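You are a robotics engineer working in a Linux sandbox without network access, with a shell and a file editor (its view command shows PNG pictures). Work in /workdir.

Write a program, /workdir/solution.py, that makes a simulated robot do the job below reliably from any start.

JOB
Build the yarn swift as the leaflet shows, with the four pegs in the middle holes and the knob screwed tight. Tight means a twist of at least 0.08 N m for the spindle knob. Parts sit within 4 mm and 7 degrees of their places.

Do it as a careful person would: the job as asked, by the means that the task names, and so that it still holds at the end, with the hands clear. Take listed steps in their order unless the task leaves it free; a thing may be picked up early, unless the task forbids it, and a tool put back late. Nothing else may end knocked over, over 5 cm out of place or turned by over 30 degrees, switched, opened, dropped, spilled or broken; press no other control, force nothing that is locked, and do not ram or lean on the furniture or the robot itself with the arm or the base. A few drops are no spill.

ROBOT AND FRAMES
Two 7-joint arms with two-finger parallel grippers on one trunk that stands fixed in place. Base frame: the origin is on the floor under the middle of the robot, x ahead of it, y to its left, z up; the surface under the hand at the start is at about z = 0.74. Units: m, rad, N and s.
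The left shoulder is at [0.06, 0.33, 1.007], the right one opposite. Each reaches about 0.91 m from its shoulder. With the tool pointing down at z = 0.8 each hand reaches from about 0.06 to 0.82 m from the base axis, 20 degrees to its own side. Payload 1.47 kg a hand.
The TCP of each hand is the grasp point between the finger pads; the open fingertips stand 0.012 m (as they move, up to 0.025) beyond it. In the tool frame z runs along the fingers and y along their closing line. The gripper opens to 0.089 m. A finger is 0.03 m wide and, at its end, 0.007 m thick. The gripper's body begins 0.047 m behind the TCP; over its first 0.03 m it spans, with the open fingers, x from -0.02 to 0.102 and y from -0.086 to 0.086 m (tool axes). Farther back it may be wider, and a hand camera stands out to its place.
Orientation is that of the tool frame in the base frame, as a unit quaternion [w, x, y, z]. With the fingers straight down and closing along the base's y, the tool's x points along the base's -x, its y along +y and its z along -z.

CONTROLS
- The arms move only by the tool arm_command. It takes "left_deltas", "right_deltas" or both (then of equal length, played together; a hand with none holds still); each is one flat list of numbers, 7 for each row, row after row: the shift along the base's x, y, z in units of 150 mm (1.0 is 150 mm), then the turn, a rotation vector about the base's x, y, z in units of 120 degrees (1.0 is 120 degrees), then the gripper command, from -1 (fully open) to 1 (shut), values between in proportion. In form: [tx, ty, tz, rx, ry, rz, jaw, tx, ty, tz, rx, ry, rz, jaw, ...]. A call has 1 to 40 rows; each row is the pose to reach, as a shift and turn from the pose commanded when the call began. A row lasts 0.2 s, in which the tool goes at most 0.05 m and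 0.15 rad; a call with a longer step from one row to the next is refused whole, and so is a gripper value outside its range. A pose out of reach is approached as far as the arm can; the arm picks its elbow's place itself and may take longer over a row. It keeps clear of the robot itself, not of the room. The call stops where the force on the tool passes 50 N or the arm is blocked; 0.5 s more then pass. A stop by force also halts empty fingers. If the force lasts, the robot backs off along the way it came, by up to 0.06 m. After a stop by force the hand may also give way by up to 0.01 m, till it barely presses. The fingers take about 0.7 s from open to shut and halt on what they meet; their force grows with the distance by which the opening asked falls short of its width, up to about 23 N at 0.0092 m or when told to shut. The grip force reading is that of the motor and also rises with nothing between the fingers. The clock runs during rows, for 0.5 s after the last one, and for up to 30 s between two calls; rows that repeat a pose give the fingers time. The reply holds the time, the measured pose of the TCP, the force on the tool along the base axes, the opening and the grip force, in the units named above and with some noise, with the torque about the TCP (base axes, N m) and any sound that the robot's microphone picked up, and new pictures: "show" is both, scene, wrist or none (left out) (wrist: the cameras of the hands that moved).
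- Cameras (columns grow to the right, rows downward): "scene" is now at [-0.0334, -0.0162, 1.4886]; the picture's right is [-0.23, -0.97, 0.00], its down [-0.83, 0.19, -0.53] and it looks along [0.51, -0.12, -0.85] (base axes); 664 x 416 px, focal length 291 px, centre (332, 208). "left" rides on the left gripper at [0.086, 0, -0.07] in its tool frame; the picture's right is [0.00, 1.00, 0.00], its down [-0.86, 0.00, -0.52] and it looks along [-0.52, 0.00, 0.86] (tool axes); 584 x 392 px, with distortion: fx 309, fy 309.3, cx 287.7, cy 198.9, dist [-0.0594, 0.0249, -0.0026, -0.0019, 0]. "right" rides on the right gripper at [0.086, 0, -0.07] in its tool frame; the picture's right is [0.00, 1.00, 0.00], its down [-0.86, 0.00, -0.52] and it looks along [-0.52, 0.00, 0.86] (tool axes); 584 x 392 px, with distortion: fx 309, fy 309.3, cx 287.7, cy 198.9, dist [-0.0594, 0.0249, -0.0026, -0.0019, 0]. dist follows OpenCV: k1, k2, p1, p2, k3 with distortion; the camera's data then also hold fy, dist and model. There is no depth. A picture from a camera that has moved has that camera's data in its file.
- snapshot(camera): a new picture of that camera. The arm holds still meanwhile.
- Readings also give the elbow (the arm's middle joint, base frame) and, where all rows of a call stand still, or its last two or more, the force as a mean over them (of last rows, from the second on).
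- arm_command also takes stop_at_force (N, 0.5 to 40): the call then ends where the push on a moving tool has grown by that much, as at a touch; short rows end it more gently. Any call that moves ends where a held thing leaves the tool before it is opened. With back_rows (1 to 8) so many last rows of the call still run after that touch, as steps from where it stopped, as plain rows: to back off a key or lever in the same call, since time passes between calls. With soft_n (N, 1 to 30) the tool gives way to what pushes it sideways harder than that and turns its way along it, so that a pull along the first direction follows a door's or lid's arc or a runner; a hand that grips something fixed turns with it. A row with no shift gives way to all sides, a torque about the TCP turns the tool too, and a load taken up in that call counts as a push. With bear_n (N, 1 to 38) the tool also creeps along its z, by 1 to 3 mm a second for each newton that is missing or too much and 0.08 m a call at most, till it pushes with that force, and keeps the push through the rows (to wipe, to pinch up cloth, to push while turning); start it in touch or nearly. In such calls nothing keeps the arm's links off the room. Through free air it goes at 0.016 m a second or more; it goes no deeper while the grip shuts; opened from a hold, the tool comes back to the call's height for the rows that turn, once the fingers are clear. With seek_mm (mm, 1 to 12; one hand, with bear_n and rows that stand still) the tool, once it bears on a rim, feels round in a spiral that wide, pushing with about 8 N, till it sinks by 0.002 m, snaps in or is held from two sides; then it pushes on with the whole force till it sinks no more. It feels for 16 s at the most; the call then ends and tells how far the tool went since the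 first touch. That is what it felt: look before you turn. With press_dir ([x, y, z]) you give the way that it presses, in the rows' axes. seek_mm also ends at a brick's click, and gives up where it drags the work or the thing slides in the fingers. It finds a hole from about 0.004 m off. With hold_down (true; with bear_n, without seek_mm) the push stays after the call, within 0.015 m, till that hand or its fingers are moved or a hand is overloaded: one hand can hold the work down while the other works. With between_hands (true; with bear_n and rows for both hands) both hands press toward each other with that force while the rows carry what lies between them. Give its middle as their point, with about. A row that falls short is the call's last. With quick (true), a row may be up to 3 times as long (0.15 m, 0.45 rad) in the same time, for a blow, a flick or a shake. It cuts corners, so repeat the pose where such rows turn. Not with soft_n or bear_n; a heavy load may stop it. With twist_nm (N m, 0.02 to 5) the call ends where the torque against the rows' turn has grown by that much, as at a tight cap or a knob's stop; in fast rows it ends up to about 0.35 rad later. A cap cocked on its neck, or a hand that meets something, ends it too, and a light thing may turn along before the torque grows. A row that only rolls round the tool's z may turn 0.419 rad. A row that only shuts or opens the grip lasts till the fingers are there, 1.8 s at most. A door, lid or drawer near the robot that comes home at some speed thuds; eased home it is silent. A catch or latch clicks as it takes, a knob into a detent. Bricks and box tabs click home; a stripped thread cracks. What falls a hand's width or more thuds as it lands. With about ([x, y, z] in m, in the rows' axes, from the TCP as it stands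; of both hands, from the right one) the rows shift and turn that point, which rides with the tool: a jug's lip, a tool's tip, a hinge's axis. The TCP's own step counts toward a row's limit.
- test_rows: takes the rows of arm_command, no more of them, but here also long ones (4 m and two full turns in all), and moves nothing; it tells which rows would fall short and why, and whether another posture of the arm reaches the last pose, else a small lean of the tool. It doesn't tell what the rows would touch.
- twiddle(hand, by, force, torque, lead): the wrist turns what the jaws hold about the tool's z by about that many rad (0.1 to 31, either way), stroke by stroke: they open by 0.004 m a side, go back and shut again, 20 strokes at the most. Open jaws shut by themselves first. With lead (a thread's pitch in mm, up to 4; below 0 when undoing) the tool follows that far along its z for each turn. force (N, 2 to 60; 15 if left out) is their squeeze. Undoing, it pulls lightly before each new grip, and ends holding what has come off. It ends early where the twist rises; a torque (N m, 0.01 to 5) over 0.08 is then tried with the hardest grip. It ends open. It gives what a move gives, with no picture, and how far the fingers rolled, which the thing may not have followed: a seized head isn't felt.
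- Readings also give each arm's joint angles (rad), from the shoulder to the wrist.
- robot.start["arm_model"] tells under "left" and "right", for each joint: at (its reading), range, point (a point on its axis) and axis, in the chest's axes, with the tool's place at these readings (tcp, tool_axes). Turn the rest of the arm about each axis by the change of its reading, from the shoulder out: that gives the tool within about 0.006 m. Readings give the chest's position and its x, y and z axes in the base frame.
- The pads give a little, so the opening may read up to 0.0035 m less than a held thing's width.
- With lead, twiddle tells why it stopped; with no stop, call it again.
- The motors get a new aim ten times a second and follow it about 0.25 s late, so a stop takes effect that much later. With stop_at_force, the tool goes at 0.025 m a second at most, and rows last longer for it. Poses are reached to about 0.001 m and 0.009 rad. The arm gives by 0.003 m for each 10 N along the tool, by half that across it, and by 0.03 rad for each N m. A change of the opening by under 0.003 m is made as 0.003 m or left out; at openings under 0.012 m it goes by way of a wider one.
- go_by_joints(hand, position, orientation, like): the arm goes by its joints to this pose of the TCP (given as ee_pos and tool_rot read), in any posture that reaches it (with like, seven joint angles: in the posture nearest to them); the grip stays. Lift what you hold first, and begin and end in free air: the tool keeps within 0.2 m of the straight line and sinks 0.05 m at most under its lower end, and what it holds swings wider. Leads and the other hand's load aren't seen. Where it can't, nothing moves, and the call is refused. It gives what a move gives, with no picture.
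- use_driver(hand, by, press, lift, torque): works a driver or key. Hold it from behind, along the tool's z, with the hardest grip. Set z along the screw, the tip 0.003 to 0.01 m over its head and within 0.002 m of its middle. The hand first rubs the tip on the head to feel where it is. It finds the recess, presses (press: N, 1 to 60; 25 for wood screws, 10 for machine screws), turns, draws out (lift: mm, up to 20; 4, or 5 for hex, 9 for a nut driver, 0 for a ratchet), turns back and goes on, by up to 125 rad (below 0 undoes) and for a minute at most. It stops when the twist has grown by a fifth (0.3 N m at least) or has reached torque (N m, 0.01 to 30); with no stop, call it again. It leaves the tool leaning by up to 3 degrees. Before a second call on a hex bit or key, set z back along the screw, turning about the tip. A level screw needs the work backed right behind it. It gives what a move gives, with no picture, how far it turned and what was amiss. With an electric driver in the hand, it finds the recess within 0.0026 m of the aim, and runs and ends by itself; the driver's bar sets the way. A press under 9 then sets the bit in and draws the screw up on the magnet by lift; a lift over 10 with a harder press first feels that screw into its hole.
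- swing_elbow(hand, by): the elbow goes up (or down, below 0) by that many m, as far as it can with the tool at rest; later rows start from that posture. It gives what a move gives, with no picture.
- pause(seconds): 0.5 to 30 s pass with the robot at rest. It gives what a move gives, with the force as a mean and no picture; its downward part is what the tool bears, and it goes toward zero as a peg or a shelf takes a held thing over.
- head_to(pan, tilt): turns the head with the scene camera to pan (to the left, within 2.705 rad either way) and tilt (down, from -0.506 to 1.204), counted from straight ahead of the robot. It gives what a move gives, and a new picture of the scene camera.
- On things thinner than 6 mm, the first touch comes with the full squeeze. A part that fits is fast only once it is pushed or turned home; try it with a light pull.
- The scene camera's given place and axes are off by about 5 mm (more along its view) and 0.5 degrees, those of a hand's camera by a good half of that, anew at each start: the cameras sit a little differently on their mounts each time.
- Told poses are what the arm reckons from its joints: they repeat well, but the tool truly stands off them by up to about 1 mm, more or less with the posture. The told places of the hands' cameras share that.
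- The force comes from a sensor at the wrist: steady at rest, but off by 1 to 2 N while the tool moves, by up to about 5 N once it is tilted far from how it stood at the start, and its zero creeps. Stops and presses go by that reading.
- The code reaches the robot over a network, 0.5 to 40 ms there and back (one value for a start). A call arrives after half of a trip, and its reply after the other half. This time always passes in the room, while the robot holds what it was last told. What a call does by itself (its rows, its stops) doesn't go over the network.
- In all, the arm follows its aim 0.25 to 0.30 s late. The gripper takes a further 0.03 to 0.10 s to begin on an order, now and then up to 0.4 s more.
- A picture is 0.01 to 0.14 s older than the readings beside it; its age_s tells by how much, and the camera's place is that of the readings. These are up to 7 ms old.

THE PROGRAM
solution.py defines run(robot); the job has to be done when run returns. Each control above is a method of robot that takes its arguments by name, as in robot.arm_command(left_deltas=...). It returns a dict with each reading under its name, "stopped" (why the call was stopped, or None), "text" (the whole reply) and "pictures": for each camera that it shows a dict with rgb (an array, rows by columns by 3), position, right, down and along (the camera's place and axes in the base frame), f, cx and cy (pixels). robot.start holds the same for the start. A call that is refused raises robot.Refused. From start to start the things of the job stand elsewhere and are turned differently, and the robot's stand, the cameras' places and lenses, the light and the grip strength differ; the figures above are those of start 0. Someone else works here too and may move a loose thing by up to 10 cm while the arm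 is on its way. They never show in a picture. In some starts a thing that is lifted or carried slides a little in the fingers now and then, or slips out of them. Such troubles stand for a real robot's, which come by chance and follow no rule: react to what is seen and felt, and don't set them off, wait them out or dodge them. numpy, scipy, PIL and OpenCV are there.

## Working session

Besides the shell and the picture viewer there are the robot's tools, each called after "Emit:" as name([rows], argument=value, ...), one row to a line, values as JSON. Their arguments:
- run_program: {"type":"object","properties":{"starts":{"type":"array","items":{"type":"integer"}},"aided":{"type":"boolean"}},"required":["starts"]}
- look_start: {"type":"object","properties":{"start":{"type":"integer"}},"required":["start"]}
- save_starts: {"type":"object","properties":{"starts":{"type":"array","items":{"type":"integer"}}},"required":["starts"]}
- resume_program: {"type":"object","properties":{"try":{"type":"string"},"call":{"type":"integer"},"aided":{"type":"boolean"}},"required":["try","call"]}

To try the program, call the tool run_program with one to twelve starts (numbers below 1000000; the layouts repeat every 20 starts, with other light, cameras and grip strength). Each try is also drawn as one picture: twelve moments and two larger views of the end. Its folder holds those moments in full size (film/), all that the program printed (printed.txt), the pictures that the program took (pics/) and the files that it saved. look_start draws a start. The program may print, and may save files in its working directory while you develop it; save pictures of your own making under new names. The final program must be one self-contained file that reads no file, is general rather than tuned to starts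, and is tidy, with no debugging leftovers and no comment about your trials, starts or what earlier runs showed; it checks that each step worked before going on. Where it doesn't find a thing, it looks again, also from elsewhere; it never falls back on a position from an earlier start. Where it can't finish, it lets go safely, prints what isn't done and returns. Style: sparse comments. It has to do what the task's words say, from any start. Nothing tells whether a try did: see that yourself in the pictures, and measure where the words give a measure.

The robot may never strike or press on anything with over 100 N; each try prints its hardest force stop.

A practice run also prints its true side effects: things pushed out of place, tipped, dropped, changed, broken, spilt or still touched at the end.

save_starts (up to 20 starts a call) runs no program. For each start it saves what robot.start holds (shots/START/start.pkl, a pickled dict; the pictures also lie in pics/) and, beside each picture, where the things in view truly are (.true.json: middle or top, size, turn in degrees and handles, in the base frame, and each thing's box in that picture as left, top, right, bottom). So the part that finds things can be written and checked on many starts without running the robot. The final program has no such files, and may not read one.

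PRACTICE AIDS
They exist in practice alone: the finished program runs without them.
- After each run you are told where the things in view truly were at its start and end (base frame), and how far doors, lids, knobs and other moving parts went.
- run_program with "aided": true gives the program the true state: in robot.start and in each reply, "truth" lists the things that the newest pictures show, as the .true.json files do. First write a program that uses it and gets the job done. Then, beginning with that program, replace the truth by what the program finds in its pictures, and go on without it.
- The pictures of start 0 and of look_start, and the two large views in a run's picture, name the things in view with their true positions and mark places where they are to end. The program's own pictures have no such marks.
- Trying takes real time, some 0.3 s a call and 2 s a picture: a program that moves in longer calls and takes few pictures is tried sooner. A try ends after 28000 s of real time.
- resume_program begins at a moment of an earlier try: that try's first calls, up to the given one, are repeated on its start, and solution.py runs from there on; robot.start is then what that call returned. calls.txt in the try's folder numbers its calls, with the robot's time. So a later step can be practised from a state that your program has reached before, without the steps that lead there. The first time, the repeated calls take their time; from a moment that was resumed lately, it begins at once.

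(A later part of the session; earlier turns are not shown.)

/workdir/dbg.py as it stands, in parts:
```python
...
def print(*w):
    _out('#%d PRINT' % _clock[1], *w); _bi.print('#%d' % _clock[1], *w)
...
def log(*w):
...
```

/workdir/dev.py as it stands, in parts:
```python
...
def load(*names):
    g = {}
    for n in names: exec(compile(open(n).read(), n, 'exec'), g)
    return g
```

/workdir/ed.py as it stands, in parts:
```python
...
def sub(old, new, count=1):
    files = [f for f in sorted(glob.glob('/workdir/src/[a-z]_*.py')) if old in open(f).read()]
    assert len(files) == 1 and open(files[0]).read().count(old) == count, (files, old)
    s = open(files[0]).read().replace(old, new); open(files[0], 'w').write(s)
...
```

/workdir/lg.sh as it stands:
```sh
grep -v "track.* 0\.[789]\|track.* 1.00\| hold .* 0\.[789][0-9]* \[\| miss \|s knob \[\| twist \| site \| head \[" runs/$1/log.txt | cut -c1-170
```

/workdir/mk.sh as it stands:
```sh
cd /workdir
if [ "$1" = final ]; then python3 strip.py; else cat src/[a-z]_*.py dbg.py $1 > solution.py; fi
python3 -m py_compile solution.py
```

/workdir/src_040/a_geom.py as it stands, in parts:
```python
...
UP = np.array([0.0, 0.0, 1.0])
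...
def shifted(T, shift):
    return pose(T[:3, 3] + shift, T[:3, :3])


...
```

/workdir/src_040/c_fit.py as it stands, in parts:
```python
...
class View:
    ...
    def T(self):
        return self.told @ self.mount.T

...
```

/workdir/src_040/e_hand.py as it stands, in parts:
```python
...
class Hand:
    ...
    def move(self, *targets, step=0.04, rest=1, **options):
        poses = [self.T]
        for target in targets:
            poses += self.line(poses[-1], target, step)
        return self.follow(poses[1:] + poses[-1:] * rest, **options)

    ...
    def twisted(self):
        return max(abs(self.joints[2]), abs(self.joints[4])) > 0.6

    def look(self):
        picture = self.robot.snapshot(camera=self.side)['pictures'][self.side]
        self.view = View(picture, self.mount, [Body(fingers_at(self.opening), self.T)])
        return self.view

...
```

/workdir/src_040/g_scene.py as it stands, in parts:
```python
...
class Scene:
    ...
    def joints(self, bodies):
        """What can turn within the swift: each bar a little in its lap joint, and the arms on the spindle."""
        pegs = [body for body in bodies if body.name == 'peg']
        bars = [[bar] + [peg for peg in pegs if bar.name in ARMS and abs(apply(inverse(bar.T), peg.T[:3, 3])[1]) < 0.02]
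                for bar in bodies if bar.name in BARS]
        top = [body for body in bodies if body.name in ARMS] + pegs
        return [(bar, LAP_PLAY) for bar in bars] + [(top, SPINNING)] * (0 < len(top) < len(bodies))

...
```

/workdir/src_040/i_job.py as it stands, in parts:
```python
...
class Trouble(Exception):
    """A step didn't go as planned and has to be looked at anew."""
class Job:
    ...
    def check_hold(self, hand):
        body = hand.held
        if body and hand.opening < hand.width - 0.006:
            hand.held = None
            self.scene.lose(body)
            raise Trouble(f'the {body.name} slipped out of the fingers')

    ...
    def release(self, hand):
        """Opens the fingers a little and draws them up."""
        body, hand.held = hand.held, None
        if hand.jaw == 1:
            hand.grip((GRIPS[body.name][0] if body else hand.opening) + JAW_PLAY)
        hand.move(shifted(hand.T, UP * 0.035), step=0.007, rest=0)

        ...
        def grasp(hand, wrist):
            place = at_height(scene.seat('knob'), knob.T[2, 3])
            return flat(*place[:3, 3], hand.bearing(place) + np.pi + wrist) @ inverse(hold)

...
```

View /workdir/v/m157.png

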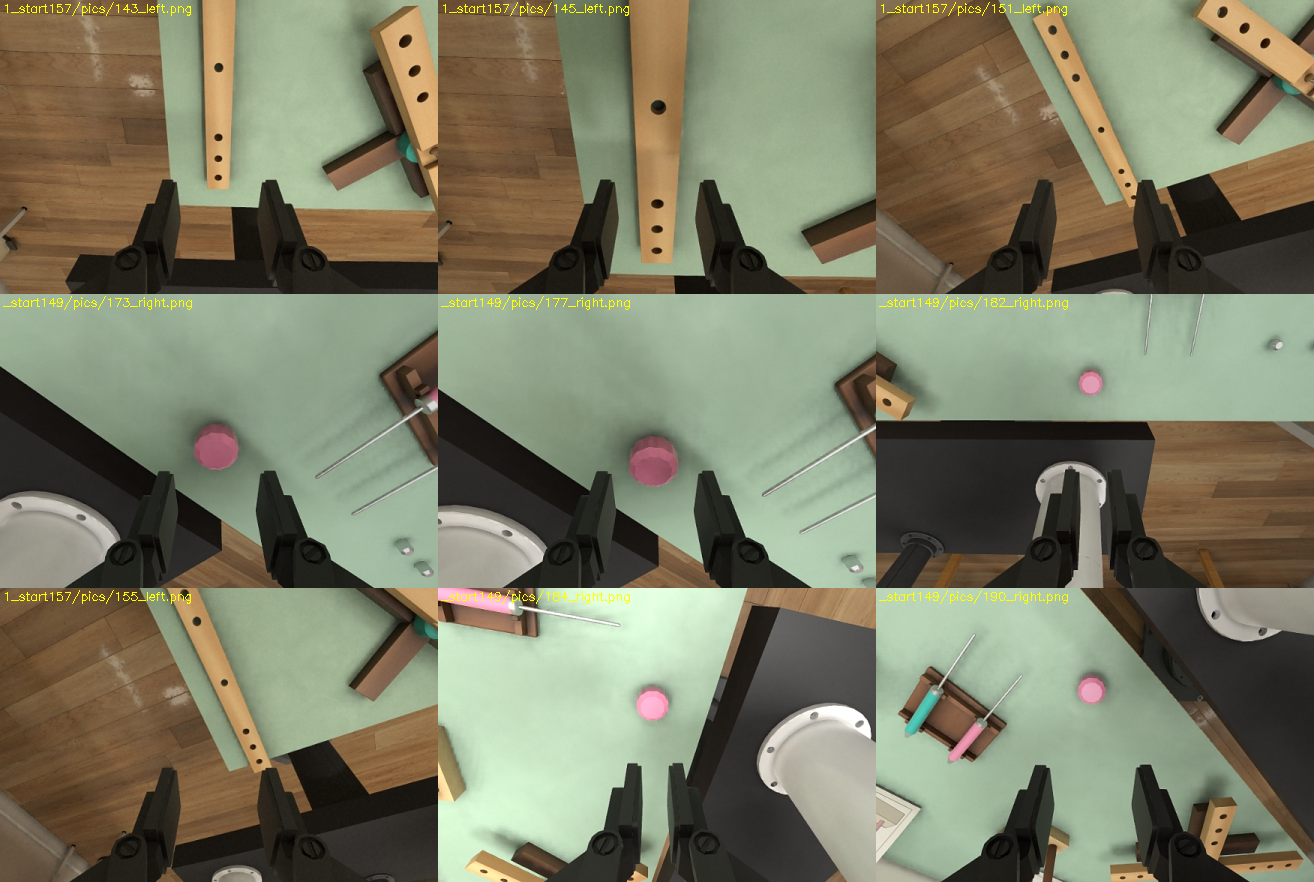

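```bash
cd /workdir && Q=runs/041_start149/pics && for k in 166 171 173 177 182 184 190 192 195 199; do python3 - <<E
import json
d=json.load(open('$Q/${k}_right.json'))
print($k,d.get('position'),d.get('along'))
E
done; grep -n "" runs/041_start149/calls.txt | sed -n 135,175p | tr '\n' ';'
```

```text
166 [0.3898, 0.053, 0.9899] [-0.3337, -0.397, -0.855]
171 [0.3154, -0.3024, 0.9998] [-0.3599, -0.3666, -0.8579]
173 [0.3174, -0.3031, 0.89] [-0.3701, -0.3623, -0.8554]
177 [0.3167, -0.3032, 0.8721] [-0.3666, -0.3655, -0.8556]
182 [0.3416, -0.3633, 1.0503] [-0.5138, -0.0025, -0.8579]
184 [0.2693, -0.4489, 0.9604] [-0.0881, 0.5089, -0.8562]
190 [0.1949, -0.4245, 1.0002] [0.3639, 0.3654, -0.8568]
192 [0.1954, -0.4247, 0.8889] [0.3627, 0.3673, -0.8565]
195 [0.1949, -0.425, 0.8395] [0.3671, 0.364, -0.8561]
199 [0.1954, -0.4247, 0.8649] [0.3671, 0.3639, -0.856]
135:135 239.6 s arm_command;136:136 241.8 s arm_command;137:137 241.8 s snapshot;138:138 245.6 s arm_command;139:139 249.8 s go_by_joints;140:140 250.8 s arm_command;141:141 252.8 s arm_command;142:142 252.8 s snapshot;143:143 254.4 s arm_command;144:144 254.4 s snapshot;145:145 255.7 s arm_command;146:146 256.6 s arm_command;147:147 256.7 s snapshot;148:148 258.1 s arm_command;149:149 259.5 s arm_command;150:150 261.2 s arm_command;151:151 263.3 s arm_command;152:152 263.3 s snapshot;153:153 267.7 s arm_command;154:154 267.7 s snapshot;155:155 275.3 s arm_command;156:156 276.3 s head_to;157:157 278.2 s arm_command;158:158 282.4 s arm_command;159:159 282.4 s snapshot;160:160 285.0 s arm_command;161:161 285.0 s snapshot;162:162 286.6 s arm_command;163:163 289.2 s arm_command;164:164 289.3 s snapshot;165:165 290.7 s arm_command;166:166 292.7 s arm_command;167:167 292.7 s snapshot;168:168 297.0 s arm_command;169:169 297.0 s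 snapshot;170:170 299.2 s arm_command;171:171 299.2 s snapshot;172:172 300.6 s arm_command;173:173 302.6 s arm_command;174:174 304.6 s arm_command;175:175 306.2 s arm_command;
```

```bash
cd /workdir && cat > solution.py <<'E'
def run(robot):
    for k, v in robot.start.items():
        if k not in ('pictures', 'arm_model'):
            print(k, ':', v)
E
```

```text
(no output)
```

Emit:
resume_program(try="041_start149", call=146)

```text
start 149: the program ran to its end; ended at 257 s after 0 calls; force stops 0; side effects: none; picture: runs/042_start149/film.png
truly, at the start (base frame, m): spindle foot middle [0.335, 0.051, 0.772], turned 2.0 degrees; cross foot middle [0.355, -0.236, 0.749], turned 32.0 degrees; spacer ring middle [0.519, -0.353, 0.75], turned -159.0 degrees; swift arm middle [0.373, 0.145, 0.748], turned 5.0 degrees; swift arm middle [0.397, 0.226, 0.748], turned 6.0 degrees; yarn peg middle [0.495, -0.216, 0.792], turned -90.0 degrees; yarn peg middle [0.496, -0.272, 0.792], turned -90.0 degrees; yarn peg middle [0.551, -0.215, 0.792], turned -90.0 degrees; yarn peg middle [0.552, -0.271, 0.792], turned -90.0 degrees; pen blank middle [0.373, -0.427, 0.762], turned -90.0 degrees; pen blank middle [0.373, -0.483, 0.762], turned -90.0 degrees; pen rest middle [0.404, -0.455, 0.75], turned -90.0 degrees; peg holder middle [0.523, -0.244, 0.751], turned -90.0 degrees; leaflet middle [0.691, -0.001, 0.873], turned -88.0 degrees; pen block middle [0.434, -0.625, 0.759], turned -90.0 degrees
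truly, at the end (base frame, m): spindle foot middle [0.333, -0.012, 0.772], turned -40.0 degrees; cross foot middle [0.333, -0.011, 0.749], turned 50.0 degrees; spacer ring middle [0.333, -0.012, 0.768], turned -49.0 degrees; swift arm middle [0.333, -0.012, 0.786], turned -40.0 degrees; swift arm middle [0.333, -0.012, 0.786], turned 50.0 degrees; yarn peg middle [0.495, -0.216, 0.792], turned -90.0 degrees; yarn peg middle [0.496, -0.272, 0.792], turned -90.0 degrees; yarn peg middle [0.551, -0.215, 0.792], turned -90.0 degrees; yarn peg middle [0.552, -0.271, 0.792], turned -90.0 degrees; spindle knob middle [0.255, -0.362, 0.751], turned 26.0 degrees; pen blank middle [0.373, -0.427, 0.762], turned -90.0 degrees; pen rest middle [0.404, -0.455, 0.75], turned -90.0 degrees; pen blank middle [0.373, -0.483, 0.762], turned -90.0 degrees; end knob middle [0.304, -0.595, 0.747], turned -90.0 degrees; peg holder middle [0.523, -0.244, 0.751], turned -90.0 degrees; end knob middle [0.304, -0.655, 0.747], turned -90.0 degrees
stopped : None
text : clock: 256.6
left_ee_pos: [0.2993, 0.4802, 1.0296]
left_tool_rot: [-0.001, 1.0, 0.002, 0.002]
left_contact_force: [-0.1, -0.1, -0.1]
left_ft_torque: [0.03, -0.02, -0.01]
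left_opening: 0.0444
left_grip_force: 0.0
left_joint angles: [-0.403, -0.693, -0.117, 2.454, -0.077, 1.375, -0.475]
left_elbow: [-0.078, 0.2779, 1.2659]
right_ee_pos: [0.2557, -0.3633, 0.8023]
right_tool_rot: [-0.001, 0.923, 0.384, -0.001]
right_contact_force: [0.1, 0.1, -0.2]
right_ft_torque: [-0.01, 0.02, 0.01]
right_opening: 0.0444
right_grip_force: 0.0
right_joint angles: [-0.419, -0.766, 0.415, 3.159, 0.422, 0.754, -1.218]
right_elbow: [-0.085, -0.2421, 1.251]
right hand out of reach, approached as far as the arm can: row 2 (row 2: the arm would meet the robot's body; short by 0.005 m and 0.0 rad)
right joints allow a turn about the tool's z of: [0.0, -1.92]
chest position: [-0.0001, 0.0001, 1.007]
chest axes: [[1.0, 0.0, 0.0], [0.0, 1.0, 0.0], [0.0, 0.0, 1.0]]
head pan, tilt: [0.0, 1.0]
clock : 256.6
left_ee_pos : [0.2993, 0.4802, 1.0296]
left_tool_rot : [-0.001, 1.0, 0.002, 0.002]
left_contact_force : [-0.1, -0.1, -0.1]
left_ft_torque : [0.03, -0.02, -0.01]
left_opening : 0.0444
left_grip_force : 0.0
left_joint angles : [-0.403, -0.693, -0.117, 2.454, -0.077, 1.375, -0.475]
left_elbow : [-0.078, 0.2779, 1.2659]
right_ee_pos : [0.2557, -0.3633, 0.8023]
right_tool_rot : [-0.001, 0.923, 0.384, -0.001]
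right_contact_force : [0.1, 0.1, -0.2]
right_ft_torque : [-0.01, 0.02, 0.01]
right_opening : 0.0444
right_grip_force : 0.0
right_joint angles : [-0.419, -0.766, 0.415, 3.159, 0.422, 0.754, -1.218]
right_elbow : [-0.085, -0.2421, 1.251]
right hand out of reach, approached as far as the arm can : row 2 (row 2: the arm would meet the robot's body; short by 0.005 m and 0.0 rad)
right joints allow a turn about the tool's z of : [0.0, -1.92]
chest position : [-0.0001, 0.0001, 1.007]
chest axes : [[1.0, 0.0, 0.0], [0.0, 1.0, 0.0], [0.0, 0.0, 1.0]]
head pan, tilt : [0.0, 1.0]
```

```bash
cd /workdir && cat ed.py && python3 - <<'E'
from ed import sub
sub('''    def twisted(self):
        return max(abs(self.joints[2]), abs(self.joints[4])) > 0.6
''', '''    def twisted(self):
        """Whether the elbow has strayed aside; an arm that has fallen short of a pose is allowed less."""
        return max(abs(self.joints[2]), abs(self.joints[4])) > (0.25 if self.missed else 0.6)

    def reached(self, target, within=0.008):
        """Whether the tool got to a pose; if not, the pose is avoided from now on."""
        there = np.abs(self.T - target).max() < 0.04 and np.linalg.norm(self.T[:3, 3] - target[:3, 3]) < within
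        if not there and target is not self.rest:
            self.missed.append(target)
        return there
''')
sub('''        if stopped or np.abs(hand.T - target).max() > 0.04 or np.linalg.norm(hand.T[:3, 3] - target[:3, 3]) > 0.008:
            if not stopped and target is not hand.rest:
                hand.missed.append(target)
            raise Trouble''', '''        if stopped or not hand.reached(target):
            raise Trouble''')
sub('''            raise Trouble(f'the fingers met something at the {body.name}')
        view = hand.look()
        return scene.is_hidden''', '''            raise Trouble(f'the fingers met something at the {body.name}')
        log('arrived', (hand.T[:3, 3] - grasp[:3, 3]) * 1000, np.abs(hand.T - grasp).max(), hand.joints)
        if not hand.reached(grasp, 0.004):
            return False
        view = hand.look()
        return scene.is_hidden''')
sub('''        hand.move(shifted(target, -UP * 0.005), step=0.002, rest=0, stop_at_force=3)
        self.check_hold(hand)
        self.release(hand)
''', '''        touched = hand.move(shifted(target, -UP * 0.005), step=0.002, rest=0, stop_at_force=3)
        self.check_hold(hand)
        log('set down', touched, (hand.T[:3, 3] - target[:3, 3]) * 1000)
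        if not touched and not hand.reached(target):
            raise Trouble(f"the {hand.side} arm didn't get down to the table")
        self.release(hand)
''')
sub('''                raise Trouble('the fingers met something at the knob')
            zero''', '''                raise Trouble('the fingers met something at the knob')
            log('arrived', (hand.T[:3, 3] - target[:3, 3]) * 1000, np.abs(hand.T - target).max(), hand.joints)
            if not hand.reached(target, 0.004):
                raise Trouble(f"the {hand.side} arm didn't get to the knob")
            zero''')
E
grep -n "empty.move(grasp" src/i_job.py; sh mk.sh; cat dbg.py
```

```text
import glob
def sub(old, new, count=1):
    files = [f for f in sorted(glob.glob('/workdir/src/[a-z]_*.py')) if old in open(f).read()]
    assert len(files) == 1 and open(files[0]).read().count(old) == count, (files, old)
    s = open(files[0]).read().replace(old, new); open(files[0], 'w').write(s)
def method(name, new):
    """Replaces a whole def (method or function) by name."""
    import re
    hits = []
    for f in sorted(glob.glob('/workdir/src/[a-z]_*.py')):
        s = open(f).read()
        for m in re.finditer(r'^( *)def %s\(.*?\n(?:(?:\1 +.*)?\n)*' % re.escape(name), s, re.M):
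            hits.append((f, s, m))
    assert len(hits) == 1, (name, len(hits))
    f, s, m = hits[0]; old = m.group(0); tail = old[len(old.rstrip('\n')):]
    open(f, 'w').write(s[:m.start()] + (new.strip('\n') + tail if new.strip() else '') + s[m.end():])
318:            if empty.move(grasp @ pose(-UP * 0.06)) or empty.move(grasp, step=0.004, stop_at_force=4):


import pickle as _pk, os as _os, time as _time, builtins as _bi, traceback as _tb
np.set_printoptions(precision=2, suppress=True, linewidth=220)
_n = [0]
_clock = [0.0, 0]
_job = [None]
_logf = open('log.txt', 'w')
def _out(*w):
    _bi.print(*w, file=_logf, flush=True)
def print(*w):
    _out('#%d PRINT' % _clock[1], *w); _bi.print('#%d' % _clock[1], *w)
def _draw(view, bodies, others, k=2):
    im = cv2.resize(view.rgb[..., ::-1], None, fx=k, fy=k, interpolation=cv2.INTER_CUBIC)
    for b in bodies:
        p, px, n = view.edges(b, list(bodies) + list(others))
        if len(p) == 0: continue
        o, c = view.search(px, n, 2.5)
        for q, oo, cc in zip(px, o, c):
            cv2.circle(im, tuple(np.round(((q + 0.5) * k - 0.5) * 16).astype(int)), 18, (0, 255, 0) if abs(oo) < 0.6 and cc > 6 else (0, 255, 255) if abs(oo) < 1.2 and cc > 6 else (0, 0, 255), -1, cv2.LINE_AA, 4)
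    return im
def _state(job):
    sc = job.scene; all_ = [*sc.parts.values(), *sc.pegs]
    ix = lambda l: [all_.index(b) for b in l]
    return dict(head=(job.head.T, job.head.sure), T=[b.T for b in all_], built=ix(sc.built), handled=ix(sc.handled), racked=ix(sc.racked), lost=ix(sc.lost),
                room={k: (np.float16(v) if isinstance(v, np.ndarray) and v.ndim == 2 else v) for k, v in vars(sc.room).items()} if sc.room else None,
                job={k: v for k, v in vars(job).items() if isinstance(v, (bool, int, float, np.bool_))},
                hands=[dict(mount=h.mount.T, calibrated=h.mount.sure, taken=h.taken, missed=list(h.missed), jaw=h.jaw, hold=h.hold, T=h.T, opening=h.opening, held=all_.index(h.held) if h.held else None) for h in job.hands])
def _restore(job, st):
    sc = job.scene; all_ = [*sc.parts.values(), *sc.pegs]
    for b, T in zip(all_, st['T']): b.T = T
    sc.built, sc.racked, sc.lost = ([all_[i] for i in st[k]] for k in ('built', 'racked', 'lost'))
    if st['room']:
        sc.room = Room.__new__(Room); vars(sc.room).update({k: (np.float32(v) if isinstance(v, np.ndarray) else v) for k, v in st['room'].items()}); sc.room.front = GRID_X[sc.room.to_edge > 0].min()
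    sc.seen = set(all_); sc.handled = {all_[i] for i in st.get('handled', [])}; vars(job).update({"mapped": True, **st["job"]}); job.head.T, job.head.sure = st.get('head', (np.eye(4), False))
    for h, d in zip(job.hands, st['hands']):
        h.mount.T, h.mount.sure, h.jaw, h.hold, h.taken = d['mount'], d['calibrated'], d['jaw'], d['hold'], d.get('taken')
        h.held = None if d['held'] is None else all_[d['held']]; h.width = h.opening
_states = {}
_rooms = {}
def _checkpoint():
    st = _state(_job[0]); key = id(_job[0].scene.room)
    if st['room']: st['room'] = _rooms.setdefault(key, (st['room'], _job[0].scene.room))[0]
    _states[_clock[1]] = st
def log(*w):
    if w[0] == 'track':
        _, view, bodies, others, (score, Ts) = w
        for b, T in zip(bodies, Ts): b.T = T
        _n[0] += 1
        _out('   [%d] track %s%s %.2f' % (_n[0], bodies[0].name, '+%d' % (len(bodies) - 1) if len(bodies) > 1 else '', score), bodies[0].T[:3, 3].round(4) * 1000, '%.1f' % np.degrees(yaw_of(bodies[0].T)))
        if score < 0.7 and not (len(bodies) == 1 and bodies[0] in _job[0].scene.built and bodies[0].name in BARS):
            cv2.imwrite('t%03d.jpg' % _n[0], _draw(view, bodies, others), [cv2.IMWRITE_JPEG_QUALITY, 80])
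        return
    if w[0] == 'rest' or w[0] == 'seated' and np.abs(w[2]).max() > 15: return
    if w[0] == 'trouble':
        if not isinstance(w[1], Trouble): _out(_tb.format_exc())
        return
    if w[0] == 'step': _checkpoint()
    _out('#%d %.0fs' % (_clock[1], _clock[0]), *[round(float(x), 3) if isinstance(x, (float, np.floating)) else x for x in w])
class _Proxy:
    def __init__(s, r): s.__dict__['r'] = r
    def __getattr__(s, k):
        f = getattr(s.r, k)
        if k in ('start', 'Refused'): return f
        def g(**kw):
            out = f(**kw); _clock[1] += 1; _clock[0] = out.get('clock', _clock[0])
            extra = [l for l in out['text'].split('\n') if not l.startswith(('left', 'right', 'chest', 'head', 'clock', 'taken'))]
            extra = [l for l in extra if 'changed by as much' not in l and 'torque grew' not in l and 'so far' not in l]
            if extra: _out('   !!', _clock[1], k, extra)
            if k == 'snapshot': _checkpoint()
            return out
        return g
_RESUME = None
def run(robot):
    t0 = _time.time()
    job = _job[0] = Job(_Proxy(robot))
    try:
        if _RESUME:
            _restore(job, _pk.load(open('/workdir/runs/%s/states.pkl' % _RESUME[0], 'rb'))[_RESUME[1]]); _clock[1] = _RESUME[1]
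            for h in job.hands: h.note(robot.start)
            if '_resumed' in globals(): _resumed(job)
        job.build()
    finally:
        _pk.dump(_states, open('states.pkl', 'wb'))
        _out('wall %.0f s, cpu %.0f s' % (_time.time() - t0, _time.process_time()))
```

```bash
cd /workdir && grep -h "!!" runs/03[1-4]_*/log.txt runs/040_*/log.txt | sed -E 's/[0-9.]+/N/g' | cut -c1-200 | sort | uniq -c | sort -rn | head -20; grep -l "out of reach" runs/03[1-9]_*/log.txt runs/040_*/log.txt; grep -h "out of reach" runs/03[1-9]_*/log.txt runs/040_*/log.txt | cut -c1-260 | head -20
```

```text
      6    !! N arm_command ['stopped in row N (right hand): the held thing left the tool; the commanded pose is now the measured one']
      6    !! N arm_command ['stopped in row N (left hand): the held thing left the tool; the commanded pose is now the measured one']
      1    !! N arm_command ['heard: thud', 'stopped in row N (right hand): the held thing left the tool; the commanded pose is now the measured one']
      1    !! N arm_command ['heard: thud', 'stopped in row N (left hand): the held thing left the tool; the commanded pose is now the measured one']
```

Emit:
run_program(starts=[149,169,160,161,162,163,164,165,166,167,168,170])

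```text
start 149: the program ran to its end; ended at 658 s after 379 calls; force stops 0; side effects: none; picture: runs/043_start149/film.png
truly, at the start (base frame, m): spindle foot middle [0.335, 0.051, 0.772], turned 2.0 degrees; cross foot middle [0.355, -0.236, 0.749], turned 32.0 degrees; spacer ring middle [0.519, -0.353, 0.75], turned -159.0 degrees; swift arm middle [0.373, 0.145, 0.748], turned 5.0 degrees; swift arm middle [0.397, 0.226, 0.748], turned 6.0 degrees; yarn peg middle [0.495, -0.216, 0.792], turned -90.0 degrees; yarn peg middle [0.496, -0.272, 0.792], turned -90.0 degrees; yarn peg middle [0.551, -0.215, 0.792], turned -90.0 degrees; yarn peg middle [0.552, -0.271, 0.792], turned -90.0 degrees; pen blank middle [0.373, -0.427, 0.762], turned -90.0 degrees; pen blank middle [0.373, -0.483, 0.762], turned -90.0 degrees; pen rest middle [0.404, -0.455, 0.75], turned -90.0 degrees; peg holder middle [0.523, -0.244, 0.751], turned -90.0 degrees; leaflet middle [0.691, -0.001, 0.873], turned -88.0 degrees; pen block middle [0.434, -0.625, 0.759], turned -90.0 degrees
truly, at the end (base frame, m): spindle foot middle [0.34, -0.018, 0.772], turned -40.0 degrees; cross foot middle [0.34, -0.018, 0.749], turned 51.0 degrees; spacer ring middle [0.34, -0.018, 0.768], turned -49.0 degrees; swift arm middle [0.339, -0.018, 0.786], turned -40.0 degrees; swift arm middle [0.339, -0.018, 0.786], turned 50.0 degrees; yarn peg middle [0.409, 0.066, 0.824], turned -56.0 degrees; yarn peg middle [0.423, -0.089, 0.824], turned -55.0 degrees; yarn peg middle [0.255, 0.053, 0.824], turned -25.0 degrees; yarn peg middle [0.269, -0.102, 0.824], turned -40.0 degrees; spindle knob middle [0.34, -0.018, 0.806], turned 37.0 degrees; pen blank middle [0.373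, -0.483, 0.762], turned -90.0 degrees; pen blank middle [0.373, -0.427, 0.762], turned -90.0 degrees; pen rest middle [0.404, -0.455, 0.75], turned -90.0 degrees; end knob middle [0.304, -0.595, 0.747], turned -90.0 degrees; end knob middle [0.304, -0.655, 0.747], turned -90.0 degrees; pen block middle [0.434, -0.625, 0.759], turned -90.0 degrees
#379 The yarn swift is built.

start 169: the program ran to its end; ended at 649 s after 370 calls; force stops 0; side effects: none; picture: runs/043_start169/film.png
truly, at the start (base frame, m): spindle foot middle [0.335, 0.051, 0.772], turned 2.0 degrees; cross foot middle [0.355, -0.236, 0.749], turned 32.0 degrees; spacer ring middle [0.519, -0.353, 0.75], turned -159.0 degrees; swift arm middle [0.373, 0.145, 0.748], turned 5.0 degrees; swift arm middle [0.397, 0.226, 0.748], turned 6.0 degrees; yarn peg middle [0.495, -0.216, 0.792], turned -90.0 degrees; yarn peg middle [0.496, -0.272, 0.792], turned -90.0 degrees; yarn peg middle [0.551, -0.215, 0.792], turned -90.0 degrees; yarn peg middle [0.552, -0.271, 0.792], turned -90.0 degrees; spindle knob middle [0.255, -0.362, 0.751], turned 26.0 degrees; pen blank middle [0.373, -0.427, 0.762], turned -90.0 degrees; leaflet middle [0.691, -0.001, 0.873], turned -88.0 degrees; pen blank middle [0.373, -0.483, 0.762], turned -90.0 degrees; pen rest middle [0.404, -0.455, 0.75], turned -90.0 degrees; peg holder middle [0.523, -0.244, 0.751], turned -90.0 degrees; pen block middle [0.434, -0.625, 0.759], turned -90.0 degrees
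truly, at the end (base frame, m): spindle foot middle [0.346, 0.019, 0.772], turned -43.0 degrees; cross foot middle [0.346, 0.019, 0.749], turned 48.0 degrees; spacer ring middle [0.346, 0.019, 0.768], turned -59.0 degrees; swift arm middle [0.347, 0.019, 0.786], turned -43.0 degrees; swift arm middle [0.347, 0.019, 0.786], turned 47.0 degrees; yarn peg middle [0.266, 0.094, 0.824], turned -44.0 degrees; yarn peg middle [0.422, 0.099, 0.824], turned -29.0 degrees; yarn peg middle [0.427, -0.056, 0.824], turned -58.0 degrees; yarn peg middle [0.271, -0.062, 0.824], turned -29.0 degrees; spindle knob middle [0.346, 0.019, 0.806], turned -167.0 degrees; pen blank middle [0.373, -0.483, 0.762], turned -90.0 degrees; pen blank middle [0.373, -0.427, 0.762], turned -90.0 degrees; pen rest middle [0.404, -0.455, 0.75], turned -90.0 degrees; end knob middle [0.304, -0.595, 0.747], turned -90.0 degrees; end knob middle [0.304, -0.655, 0.747], turned -90.0 degrees; pen block middle [0.434, -0.625, 0.759], turned -90.0 degrees
#370 The yarn swift is built.

start 160: the program ran to its end; ended at 641 s after 378 calls; force stops 0; side effects: none; picture: runs/043_start160/film.png
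truly, at the start (base frame, m): spindle foot middle [0.343, -0.015, 0.772], turned -15.0 degrees; cross foot middle [0.438, -0.274, 0.749], turned 23.0 degrees; spacer ring middle [0.284, -0.358, 0.75], turned -82.0 degrees; swift arm middle [0.4, 0.077, 0.748], turned 3.0 degrees; swift arm middle [0.407, 0.173, 0.748], turned 3.0 degrees; yarn peg middle [0.467, -0.385, 0.792], turned -81.0 degrees; yarn peg middle [0.476, -0.441, 0.792], turned -81.0 degrees; yarn peg middle [0.523, -0.377, 0.792], turned -81.0 degrees; yarn peg middle [0.532, -0.432, 0.792], turned -81.0 degrees; spindle knob middle [0.353, -0.403, 0.751], turned 127.0 degrees; pen blank middle [0.373, -0.527, 0.762], turned -90.0 degrees; peg holder middle [0.499, -0.409, 0.751], turned -81.0 degrees; pen blank middle [0.373, -0.583, 0.762], turned -90.0 degrees; pen rest middle [0.404, -0.555, 0.75], turned -90.0 degrees; leaflet middle [0.686, -0.146, 0.873], turned -88.0 degrees; pen block middle [0.434, -0.725, 0.759], turned -90.0 degrees
truly, at the end (base frame, m): spindle foot middle [0.389, -0.058, 0.772], turned -42.0 degrees; cross foot middle [0.389, -0.058, 0.749], turned 48.0 degrees; spacer ring middle [0.39, -0.058, 0.768], turned -70.0 degrees; swift arm middle [0.389, -0.058, 0.786], turned -43.0 degrees; swift arm middle [0.389, -0.058, 0.786], turned 46.0 degrees; yarn peg middle [0.465, 0.021, 0.824], turned -31.0 degrees; yarn peg middle [0.313, -0.138, 0.824], turned -72.0 degrees; yarn peg middle [0.468, -0.133, 0.824], turned -59.0 degrees; yarn peg middle [0.309, 0.018, 0.824], turned -13.0 degrees; spindle knob middle [0.389, -0.058, 0.806], turned -177.0 degrees; pen blank middle [0.373, -0.527, 0.762], turned -90.0 degrees; pen blank middle [0.373, -0.583, 0.762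], turned -90.0 degrees; pen rest middle [0.404, -0.555, 0.75], turned -90.0 degrees; peg holder middle [0.499, -0.409, 0.751], turned -81.0 degrees; end knob middle [0.304, -0.695, 0.747], turned -90.0 degrees; pen block middle [0.434, -0.725, 0.759], turned -90.0 degrees
#300 set a peg: the peg slipped out of the fingers
#378 The yarn swift is built.

start 161: the program ran to its end; ended at 683 s after 386 calls; force stops 0; side effects: none; picture: runs/043_start161/film.png
truly, at the start (base frame, m): 
truly, at the end (base frame, m): spindle foot middle [0.515, -0.034, 0.772], turned 161.0 degrees; cross foot middle [0.515, -0.034, 0.749], turned -109.0 degrees; spacer ring middle [0.515, -0.034, 0.768], turned 104.0 degrees; swift arm middle [0.515, -0.034, 0.786], turned -19.0 degrees; swift arm middle [0.515, -0.034, 0.786], turned -109.0 degrees; yarn peg middle [0.619, -0.069, 0.824], turned -63.0 degrees; yarn peg middle [0.479, -0.137, 0.824], turned -79.0 degrees; yarn peg middle [0.552, 0.07, 0.824], turned -49.0 degrees; yarn peg middle [0.411, 0.002, 0.824], turned -49.0 degrees; spindle knob middle [0.515, -0.034, 0.806], turned -10.0 degrees; pen blank middle [0.523, -0.383, 0.762], turned -90.0 degrees; pen block middle [0.584, -0.525, 0.759], turned -90.0 degrees; pen blank middle [0.523, -0.327, 0.762], turned -90.0 degrees; pen rest middle [0.554, -0.355, 0.75], turned -90.0 degrees
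#52 put the cross foot on: the cross foot slipped out of the fingers
#386 The yarn swift is built.

start 162: the program ran to its end; ended at 657 s after 386 calls; force stops 0; side effects: none; picture: runs/043_start162/film.png
truly, at the start (base frame, m): spindle foot middle [0.592, 0.22, 0.772], turned 144.0 degrees; cross foot middle [0.496, -0.085, 0.749], turned -6.0 degrees; spacer ring middle [0.546, -0.171, 0.75], turned 118.0 degrees; swift arm middle [0.409, 0.148, 0.748], turned 102.0 degrees; swift arm middle [0.565, 0.365, 0.748], turned -4.0 degrees; yarn peg middle [0.645, -0.118, 0.792], turned -91.0 degrees; yarn peg middle [0.644, -0.174, 0.792], turned -91.0 degrees; yarn peg middle [0.701, -0.119, 0.792], turned -91.0 degrees; yarn peg middle [0.7, -0.175, 0.792], turned -91.0 degrees; spindle knob middle [0.424, -0.214, 0.751], turned 85.0 degrees; pen blank middle [0.523, -0.327, 0.762], turned -90.0 degrees; pen blank middle [0.523, -0.383, 0.762], turned -90.0 degrees; pen rest middle [0.554, -0.355, 0.75], turned -90.0 degrees; peg holder middle [0.672, -0.147, 0.751], turned -91.0 degrees
truly, at the end (base frame, m): spindle foot middle [0.511, 0.009, 0.772], turned 177.0 degrees; cross foot middle [0.511, 0.008, 0.749], turned 87.0 degrees; spacer ring middle [0.511, 0.008, 0.768], turned 131.0 degrees; swift arm middle [0.511, 0.008, 0.786], turned -3.0 degrees; swift arm middle [0.511, 0.008, 0.786], turned -93.0 degrees; yarn peg middle [0.517, 0.118, 0.824], turned -63.0 degrees; yarn peg middle [0.505, -0.102, 0.824], turned -45.0 degrees; yarn peg middle [0.621, 0.002, 0.824], turned -78.0 degrees; yarn peg middle [0.401, 0.015, 0.824], turned -48.0 degrees; spindle knob middle [0.511, 0.009, 0.806], turned 88.0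 degrees; pen blank middle [0.523, -0.383, 0.762], turned -90.0 degrees; pen block middle [0.584, -0.525, 0.759], turned -90.0 degrees; pen blank middle [0.523, -0.327, 0.762], turned -90.0 degrees; pen rest middle [0.554, -0.355, 0.75], turned -90.0 degrees
#386 The yarn swift is built.

start 163: the program ran to its end; ended at 611 s after 357 calls; force stops 0; side effects: none; picture: runs/043_start163/film.png
truly, at the start (base frame, m): 
truly, at the end (base frame, m): spindle foot middle [0.445, -0.018, 0.772], turned -155.0 degrees; cross foot middle [0.445, -0.018, 0.749], turned -65.0 degrees; spacer ring middle [0.445, -0.018, 0.768], turned 116.0 degrees; swift arm middle [0.446, -0.018, 0.786], turned 25.0 degrees; swift arm middle [0.446, -0.018, 0.786], turned -65.0 degrees; yarn peg middle [0.492, -0.118, 0.824], turned -66.0 degrees; yarn peg middle [0.346, -0.065, 0.824], turned -35.0 degrees; yarn peg middle [0.545, 0.028, 0.824], turned -50.0 degrees; yarn peg middle [0.399, 0.082, 0.824], turned -20.0 degrees; spindle knob middle [0.445, -0.018, 0.806], turned -170.0 degrees; pen blank middle [0.423, -0.483, 0.762], turned -90.0 degrees; end knob middle [0.354, -0.595, 0.747], turned -90.0 degrees; pen blank middle [0.423, -0.427, 0.762], turned -90.0 degrees; pen rest middle [0.454, -0.455, 0.75], turned -90.0 degrees; end knob middle [0.354, -0.655, 0.747], turned -90.0 degrees; pen block middle [0.484, -0.625, 0.759], turned -90.0 degrees
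#357 The yarn swift is built.

start 164: the program ran to its end; ended at 662 s after 381 calls; force stops 0; side effects: none; picture: runs/043_start164/film.png
truly, at the start (base frame, m): 
truly, at the end (base frame, m): spindle foot middle [0.376, 0.019, 0.772], turned -158.0 degrees; cross foot middle [0.376, 0.019, 0.749], turned -66.0 degrees; spacer ring middle [0.375, 0.019, 0.768], turned 61.0 degrees; swift arm middle [0.375, 0.019, 0.786], turned -157.0 degrees; swift arm middle [0.375, 0.019, 0.786], turned -68.0 degrees; yarn peg middle [0.274, -0.023, 0.824], turned -37.0 degrees; yarn peg middle [0.417, -0.083, 0.824], turned -23.0 degrees; yarn peg middle [0.477, 0.061, 0.824], turned -52.0 degrees; yarn peg middle [0.334, 0.121, 0.824], turned -7.0 degrees; spindle knob middle [0.376, 0.019, 0.806], turned -50.0 degrees; pen blank middle [0.423, -0.477, 0.762], turned -90.0 degrees; pen blank middle [0.423, -0.533, 0.762], turned -90.0 degrees; pen rest middle [0.454, -0.505, 0.75], turned -90.0 degrees; end knob middle [0.354, -0.645, 0.747], turned -90.0 degrees; peg holder middle [0.483, -0.359, 0.751], turned -69.0 degrees; end knob middle [0.354, -0.705, 0.747], turned -90.0 degrees
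#327 set a peg: the peg doesn't sit right
#381 The yarn swift is built.

start 165: the program ran to its end; ended at 653 s after 382 calls; force stops 0; side effects: none; picture: runs/043_start165/film.png
truly, at the start (base frame, m): spindle foot middle [0.432, 0.005, 0.772], turned 162.0 degrees; cross foot middle [0.432, -0.136, 0.749], turned -5.0 degrees; spacer ring middle [0.475, -0.295, 0.75], turned -103.0 degrees; swift arm middle [0.49, 0.139, 0.748], turned 6.0 degrees; swift arm middle [0.501, 0.27, 0.748], turned 7.0 degrees; yarn peg middle [0.56, -0.285, 0.792], turned -79.0 degrees; yarn peg middle [0.571, -0.34, 0.792], turned -79.0 degrees; yarn peg middle [0.615, -0.274, 0.792], turned -79.0 degrees; yarn peg middle [0.626, -0.329, 0.792], turned -79.0 degrees; spindle knob middle [0.342, -0.377, 0.751], turned 57.0 degrees; pen blank middle [0.473, -0.427, 0.762], turned -90.0 degrees; pen blank middle [0.473, -0.483, 0.762], turned -90.0 degrees; pen rest middle [0.504, -0.455, 0.75], turned -90.0 degrees; peg holder middle [0.593, -0.307, 0.751], turned -79.0 degrees; leaflet middle [0.777, -0.006, 0.873], turned -90.0 degrees; end knob middle [0.404, -0.595, 0.747], turned -90.0 degrees
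truly, at the end (base frame, m): spindle foot middle [0.459, -0.006, 0.772], turned 144.0 degrees; cross foot middle [0.459, -0.006, 0.749], turned 55.0 degrees; spacer ring middle [0.459, -0.006, 0.768], turned 150.0 degrees; swift arm middle [0.459, -0.006, 0.786], turned -37.0 degrees; swift arm middle [0.459, -0.006, 0.786], turned -127.0 degrees; yarn peg middle [0.371, 0.06, 0.824], turned -16.0 degrees; yarn peg middle [0.392, -0.093, 0.824], turned -38.0 degrees; yarn peg middle [0.526, 0.081, 0.824], turned -53.0 degrees; yarn peg middle [0.547, -0.072, 0.824], turned -52.0 degrees; spindle knob middle [0.459, -0.006, 0.806], turned 51.0 degrees; end knob middle [0.404, -0.595, 0.747], turned -90.0 degrees; pen blank middle [0.473, -0.483, 0.762], turned -90.0 degrees; pen blank middle [0.473, -0.427, 0.762], turned -90.0 degrees; end knob middle [0.404, -0.655, 0.747], turned -90.0 degrees; pen rest middle [0.504, -0.455, 0.75], turned -90.0 degrees; pen block middle [0.534, -0.625, 0.759], turned -90.0 degrees
#75 put the ring on: the ring slipped out of the fingers
#382 The yarn swift is built.

start 166: the program ran to its end; ended at 629 s after 365 calls; force stops 0; side effects: none; picture: runs/043_start166/film.png
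truly, at the start (base frame, m): spindle foot middle [0.495, -0.059, 0.772], turned -179.0 degrees; cross foot middle [0.593, -0.264, 0.749], turned 11.0 degrees; spacer ring middle [0.414, -0.137, 0.75], turned 85.0 degrees; swift arm middle [0.554, 0.063, 0.748], turned -2.0 degrees; swift arm middle [0.545, 0.15, 0.748], turned -9.0 degrees; yarn peg middle [0.616, -0.35, 0.792], turned -91.0 degrees; yarn peg middle [0.615, -0.406, 0.792], turned -91.0 degrees; yarn peg middle [0.672, -0.35, 0.792], turned -91.0 degrees; yarn peg middle [0.671, -0.406, 0.792], turned -91.0 degrees; spindle knob middle [0.425, -0.294, 0.751], turned -60.0 degrees; pen blank middle [0.523, -0.527, 0.762], turned -90.0 degrees; peg holder middle [0.644, -0.378, 0.751], turned -91.0 degrees; pen rest middle [0.554, -0.555, 0.75], turned -90.0 degrees; pen blank middle [0.523, -0.583, 0.762], turned -90.0 degrees
truly, at the end (base frame, m): spindle foot middle [0.547, -0.093, 0.772], turned 145.0 degrees; cross foot middle [0.547, -0.093, 0.749], turned 56.0 degrees; spacer ring middle [0.546, -0.093, 0.768], turned 80.0 degrees; swift arm middle [0.546, -0.093, 0.786], turned -35.0 degrees; swift arm middle [0.546, -0.093, 0.786], turned -125.0 degrees; yarn peg middle [0.483, -0.183, 0.824], turned -77.0 degrees; yarn peg middle [0.456, -0.03, 0.824], turned -50.0 degrees; yarn peg middle [0.636, -0.156, 0.824], turned -95.0 degrees; yarn peg middle [0.609, -0.003, 0.824], turned -65.0 degrees; spindle knob middle [0.547, -0.093, 0.806], turned -105.0 degrees; pen blank middle [0.523, -0.527, 0.762], turned -90.0 degrees; pen blank middle [0.523, -0.583, 0.762], turned -90.0 degrees; pen rest middle [0.554, -0.555, 0.75], turned -90.0 degrees
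#365 The yarn swift is built.

start 167: the program ran to its end; ended at 695 s after 388 calls; force stops 0; side effects: none; picture: runs/043_start167/film.png
truly, at the start (base frame, m): 
truly, at the end (base frame, m): spindle foot middle [0.428, 0.075, 0.772], turned 50.0 degrees; cross foot middle [0.428, 0.075, 0.749], turned -40.0 degrees; spacer ring middle [0.428, 0.074, 0.768], turned 56.0 degrees; swift arm middle [0.428, 0.075, 0.786], turned -131.0 degrees; swift arm middle [0.428, 0.074, 0.786], turned -41.0 degrees; yarn peg middle [0.511, 0.002, 0.824], turned -71.0 degrees; yarn peg middle [0.356, -0.007, 0.824], turned -42.0 degrees; yarn peg middle [0.501, 0.158, 0.824], turned -56.0 degrees; yarn peg middle [0.346, 0.147, 0.824], turned -9.0 degrees; spindle knob middle [0.428, 0.075, 0.806], turned -149.0 degrees; end knob middle [0.354, -0.545, 0.747], turned -90.0 degrees; pen blank middle [0.423, -0.433, 0.762], turned -90.0 degrees; end knob middle [0.354, -0.605, 0.747], turned -90.0 degrees; pen blank middle [0.423, -0.377, 0.762], turned -90.0 degrees; pen rest middle [0.454, -0.405, 0.75], turned -90.0 degrees; pen block middle [0.484, -0.575, 0.759], turned -90.0 degrees
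#49 put the cross foot on: the fingers met something at the cross foot
#388 The yarn swift is built.

start 168: the program ran to its end; ended at 616 s after 365 calls; force stops 0; side effects: none; picture: runs/043_start168/film.png
truly, at the start (base frame, m): spindle foot middle [0.658, -0.136, 0.772], turned 130.0 degrees; cross foot middle [0.542, -0.291, 0.749], turned 2.0 degrees; spacer ring middle [0.459, -0.389, 0.75], turned -4.0 degrees; swift arm middle [0.609, 0.042, 0.748], turned -174.0 degrees; swift arm middle [0.58, 0.148, 0.748], turned 3.0 degrees; yarn peg middle [0.588, -0.409, 0.792], turned -61.0 degrees; yarn peg middle [0.615, -0.458, 0.792], turned -61.0 degrees; yarn peg middle [0.637, -0.382, 0.792], turned -61.0 degrees; yarn peg middle [0.664, -0.431, 0.792], turned -61.0 degrees; spindle knob middle [0.521, -0.441, 0.751], turned -139.0 degrees; pen blank middle [0.573, -0.527, 0.762], turned -90.0 degrees; peg holder middle [0.626, -0.42, 0.751], turned -61.0 degrees; pen blank middle [0.573, -0.583, 0.762], turned -90.0 degrees; pen rest middle [0.604, -0.555, 0.75], turned -90.0 degrees; end knob middle [0.504, -0.695, 0.747], turned -90.0 degrees; end knob middle [0.504, -0.755, 0.747], turned -90.0 degrees
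truly, at the end (base frame, m): spindle foot middle [0.551, -0.098, 0.772], turned -138.0 degrees; cross foot middle [0.551, -0.098, 0.749], turned -47.0 degrees; spacer ring middle [0.551, -0.098, 0.768], turned 35.0 degrees; swift arm middle [0.551, -0.098, 0.786], turned -137.0 degrees; swift arm middle [0.551, -0.098, 0.786], turned -47.0 degrees; yarn peg middle [0.626, -0.179, 0.824], turned -32.0 degrees; yarn peg middle [0.476, -0.018, 0.824], turned -3.0 degrees; yarn peg middle [0.47, -0.173, 0.824], turned -17.0 degrees; yarn peg middle [0.632, -0.024, 0.824], turned -17.0 degrees; spindle knob middle [0.551, -0.098, 0.806], turned 25.0 degrees; pen blank middle [0.573, -0.527, 0.762], turned -90.0 degrees; pen blank middle [0.573, -0.583, 0.762], turned -90.0 degrees; pen rest middle [0.604, -0.555, 0.75], turned -90.0 degrees; peg holder middle [0.626, -0.42, 0.751], turned -61.0 degrees
#365 The yarn swift is built.

start 170: the program ran to its end; ended at 626 s after 363 calls; force stops 0; side effects: none; picture: runs/043_start170/film.png
truly, at the start (base frame, m): 
truly, at the end (base frame, m): spindle foot middle [0.488, 0.004, 0.772], turned 5.0 degrees; cross foot middle [0.488, 0.004, 0.749], turned 96.0 degrees; spacer ring middle [0.488, 0.005, 0.768], turned -73.0 degrees; swift arm middle [0.488, 0.004, 0.786], turned -175.0 degrees; swift arm middle [0.488, 0.004, 0.786], turned -85.0 degrees; yarn peg middle [0.597, 0.014, 0.824], turned -55.0 degrees; yarn peg middle [0.478, 0.114, 0.824], turned -9.0 degrees; yarn peg middle [0.378, -0.006, 0.824], turned -40.0 degrees; yarn peg middle [0.498, -0.105, 0.824], turned -55.0 degrees; spindle knob middle [0.488, 0.004, 0.806], turned -153.0 degrees; end knob middle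 [0.404, -0.545, 0.747], turned -90.0 degrees; end knob middle [0.404, -0.605, 0.747], turned -90.0 degrees; pen blank middle [0.473, -0.433, 0.762], turned -90.0 degrees; pen blank middle [0.473, -0.377, 0.762], turned -90.0 degrees; pen rest middle [0.504, -0.405, 0.75], turned -90.0 degrees; pen block middle [0.534, -0.575, 0.759], turned -90.0 degrees
#363 The yarn swift is built.
```

```bash
cd /workdir && python3 - <<'E'
import re,glob,numpy as np
a=[]
for f in sorted(glob.glob('runs/043_*/log.txt')):
    t=open(f).read()
    for m in re.finditer(r'arrived \[(.*?)\] ([\d.e-]+) \[(.*?)\]',t):
        a.append((np.linalg.norm([float(x) for x in m[1].split()]),float(m[2]),max(abs(float(m[3].split()[2])),abs(float(m[3].split()[4]))),f))
    tw=re.findall(r'twist ([\d.]+)',t)
    print(f,tw[-1],re.findall(r'set down.*',t),re.findall(r'inspect.*',t), re.findall(r'out of reach.*',t))
print(len(a),sorted(a)[-5:]); print(sorted(a,key=lambda r:r[1])[-3:]); print(sorted(a,key=lambda r:r[2])[-3:])
E
sh lg.sh 043_start164 | sed -n '/#30[5-9]\|#31[0-9]/,/#345/p' | head -70
```

```text
runs/043_start149/log.txt 0.127 ['set down True [-0.15  0.45 -0.13]'] ['inspect 0 -0.749'] []
runs/043_start160/log.txt 0.127 ['set down True [ 0.5   0.16 -0.15]'] ['inspect 0 -1.694'] []
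runs/043_start161/log.txt 0.127 ['set down True [-0.31  0.31  0.12]'] ['inspect 0 -0.596'] []
runs/043_start162/log.txt 0.13 ['set down True [ 0.   -0.48 -0.78]', 'set down True [0.09 0.22 0.1 ]'] ['inspect 0 -0.124'] []
runs/043_start163/log.txt 0.137 ['set down True [0.73 0.43 0.43]'] ['inspect 0 -2.326'] []
runs/043_start164/log.txt 0.14 ['set down True [-0.46 -1.19 -0.84]'] ['inspect 0 -1.074'] []
runs/043_start165/log.txt 0.14 ['set down True [ 0.58 -0.21 -0.27]'] ['inspect 0 -1.703'] []
runs/043_start166/log.txt 0.133 ['set down True [ 0.65 -0.69 -0.21]'] ['inspect 0 -1.319'] []
runs/043_start167/log.txt 0.13 ['set down True [ 1.08  0.42 -0.33]'] ['inspect 0 -1.256'] []
runs/043_start168/log.txt 0.127 ['set down True [ 0.7  -0.14 -0.21]'] ['inspect 0 2.503'] []
runs/043_start169/log.txt 0.127 ['set down True [ 0.75 -0.4   0.18]'] ['inspect 0 -0.091'] []
runs/043_start170/log.txt 0.133 ['set down True [0.15 0.02 0.26]'] ['inspect 0 2.019'] []
243 [(np.float64(1.2988071450373224), 0.002, 0.33, 'runs/043_start160/log.txt'), (np.float64(1.334990636671284), 0.004, 0.82, 'runs/043_start165/log.txt'), (np.float64(1.3466996695625941), 0.004, 0.33, 'runs/043_start160/log.txt'), (np.float64(1.355728586406586), 0.003, 0.53, 'runs/043_start168/log.txt'), (np.float64(1.4135416513141734), 0.006, 0.32, 'runs/043_start170/log.txt')]
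[(np.float64(0.609343909463285), 0.008, 0.15, 'runs/043_start168/log.txt'), (np.float64(0.5510898293381942), 0.009, 0.52, 'runs/043_start168/log.txt'), (np.float64(0.8509994124557314), 0.009, 1.04, 'runs/043_start168/log.txt')]
[(np.float64(0.8661408661412991), 0.005, 2.37, 'runs/043_start167/log.txt'), (np.float64(0.3655133376499413), 0.001, 2.42, 'runs/043_start170/log.txt'), (np.float64(0.5177837386399847), 0.004, 2.43, 'runs/043_start167/log.txt')]
#311 546s arrived [ 0.18  0.13 -0.53] 0.006 [-0.11  0.04 -0.04  2.44 -0.01  0.67  0.02]
#321 562s lowered -1.223
#325 567s seated peg [-1.51  0.84 -4.04] 0.161 0.305
   [167] track spindle foot+3 0.44 [373.8  19.6 739.7] -157.3
#327 570s seated peg [-1.27 -0.94 -4.8 ] 0.541 0.309
#327 PRINT set a peg: the peg doesn't sit right
#327 570s step let go
#327 570s step find the peg
#329 574s sought 1 1.762 [ 383.98 -113.06  779.14] [0.52 0.48 0.7 ]
#331 580s sought 2 1.53 [416.4  -83.09 775.9 ] [0.   0.01 1.  ]
#331 580s seated peg [ 0.42 -1.06 -2.56] 0.574 0.001
#331 580s step map the free space
#333 586s step set a peg
#333 586s plan peg 0.013 right [ 0.5  -0.32  0.83] -2.784 0.003
#340 596s arrived [ 0.32  0.53 -0.06] 0.006 [ 0.22  0.12 -0.2   2.33  0.03  0.69 -0.36]
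   [176] track peg 0.68 [474.5  61.6 834.9] 37.9
   [177] track peg 0.68 [474.5  61.6 834.8] 37.9
#346 603s hold peg 0.677 [-0.34 -0.8  82.91] [ 0.56  0.08 -0.  ] 0.286
   [179] track peg 0.66 [475.2  62.5 810.6] 37.9
   [180] track peg 0.66 [475.3  62.6 810.5] 37.9
#348 605s hold peg 0.661 [-0.41 -0.82 82.74] [0.55 0.16 0.  ] 0.431
#350 612s lowered -0.795
#354 617s seated peg [-1.24  0.44 -2.98] 0.178 0.198
#354 617s step set a peg
#354 617s plan peg 0.005 right [ 0.52 -0.37  0.83] 2.983 0.002
#361 627s arrived [0.17 0.24 0.08] 0.005 [ 0.16  0.18 -0.26  2.25  0.07  0.72  0.01]
#371 646s lowered -1.337
#375 650s seated peg [-0.6   0.58 -3.67] 0.679 -0.075
#375 650s step check the swift
#377 652s seated knob [ 0.25  0.08 -0.63] 0.075 0.001
#377 652s seated peg [0.25 0.73 0.02] 0.765 -0.006
#377 652s seated peg [ 1.64 -0.35 -1.11] 0.642 -0.003
   [199] track peg 0.00 [475.8  61.7 777.8] 37.6
#377 652s seated peg [ 0.67  0.89 -2.59] 0.377 0.001
#379 656s seated peg [ 0.68  0.54 -2.23] 0.311 0.001
#379 656s inspect 0 -1.074
#379 656s step take the left hand away
#379 656s step take the right hand away
#381 PRINT The yarn swift is built.
wall 1285 s, cpu 45 s
```

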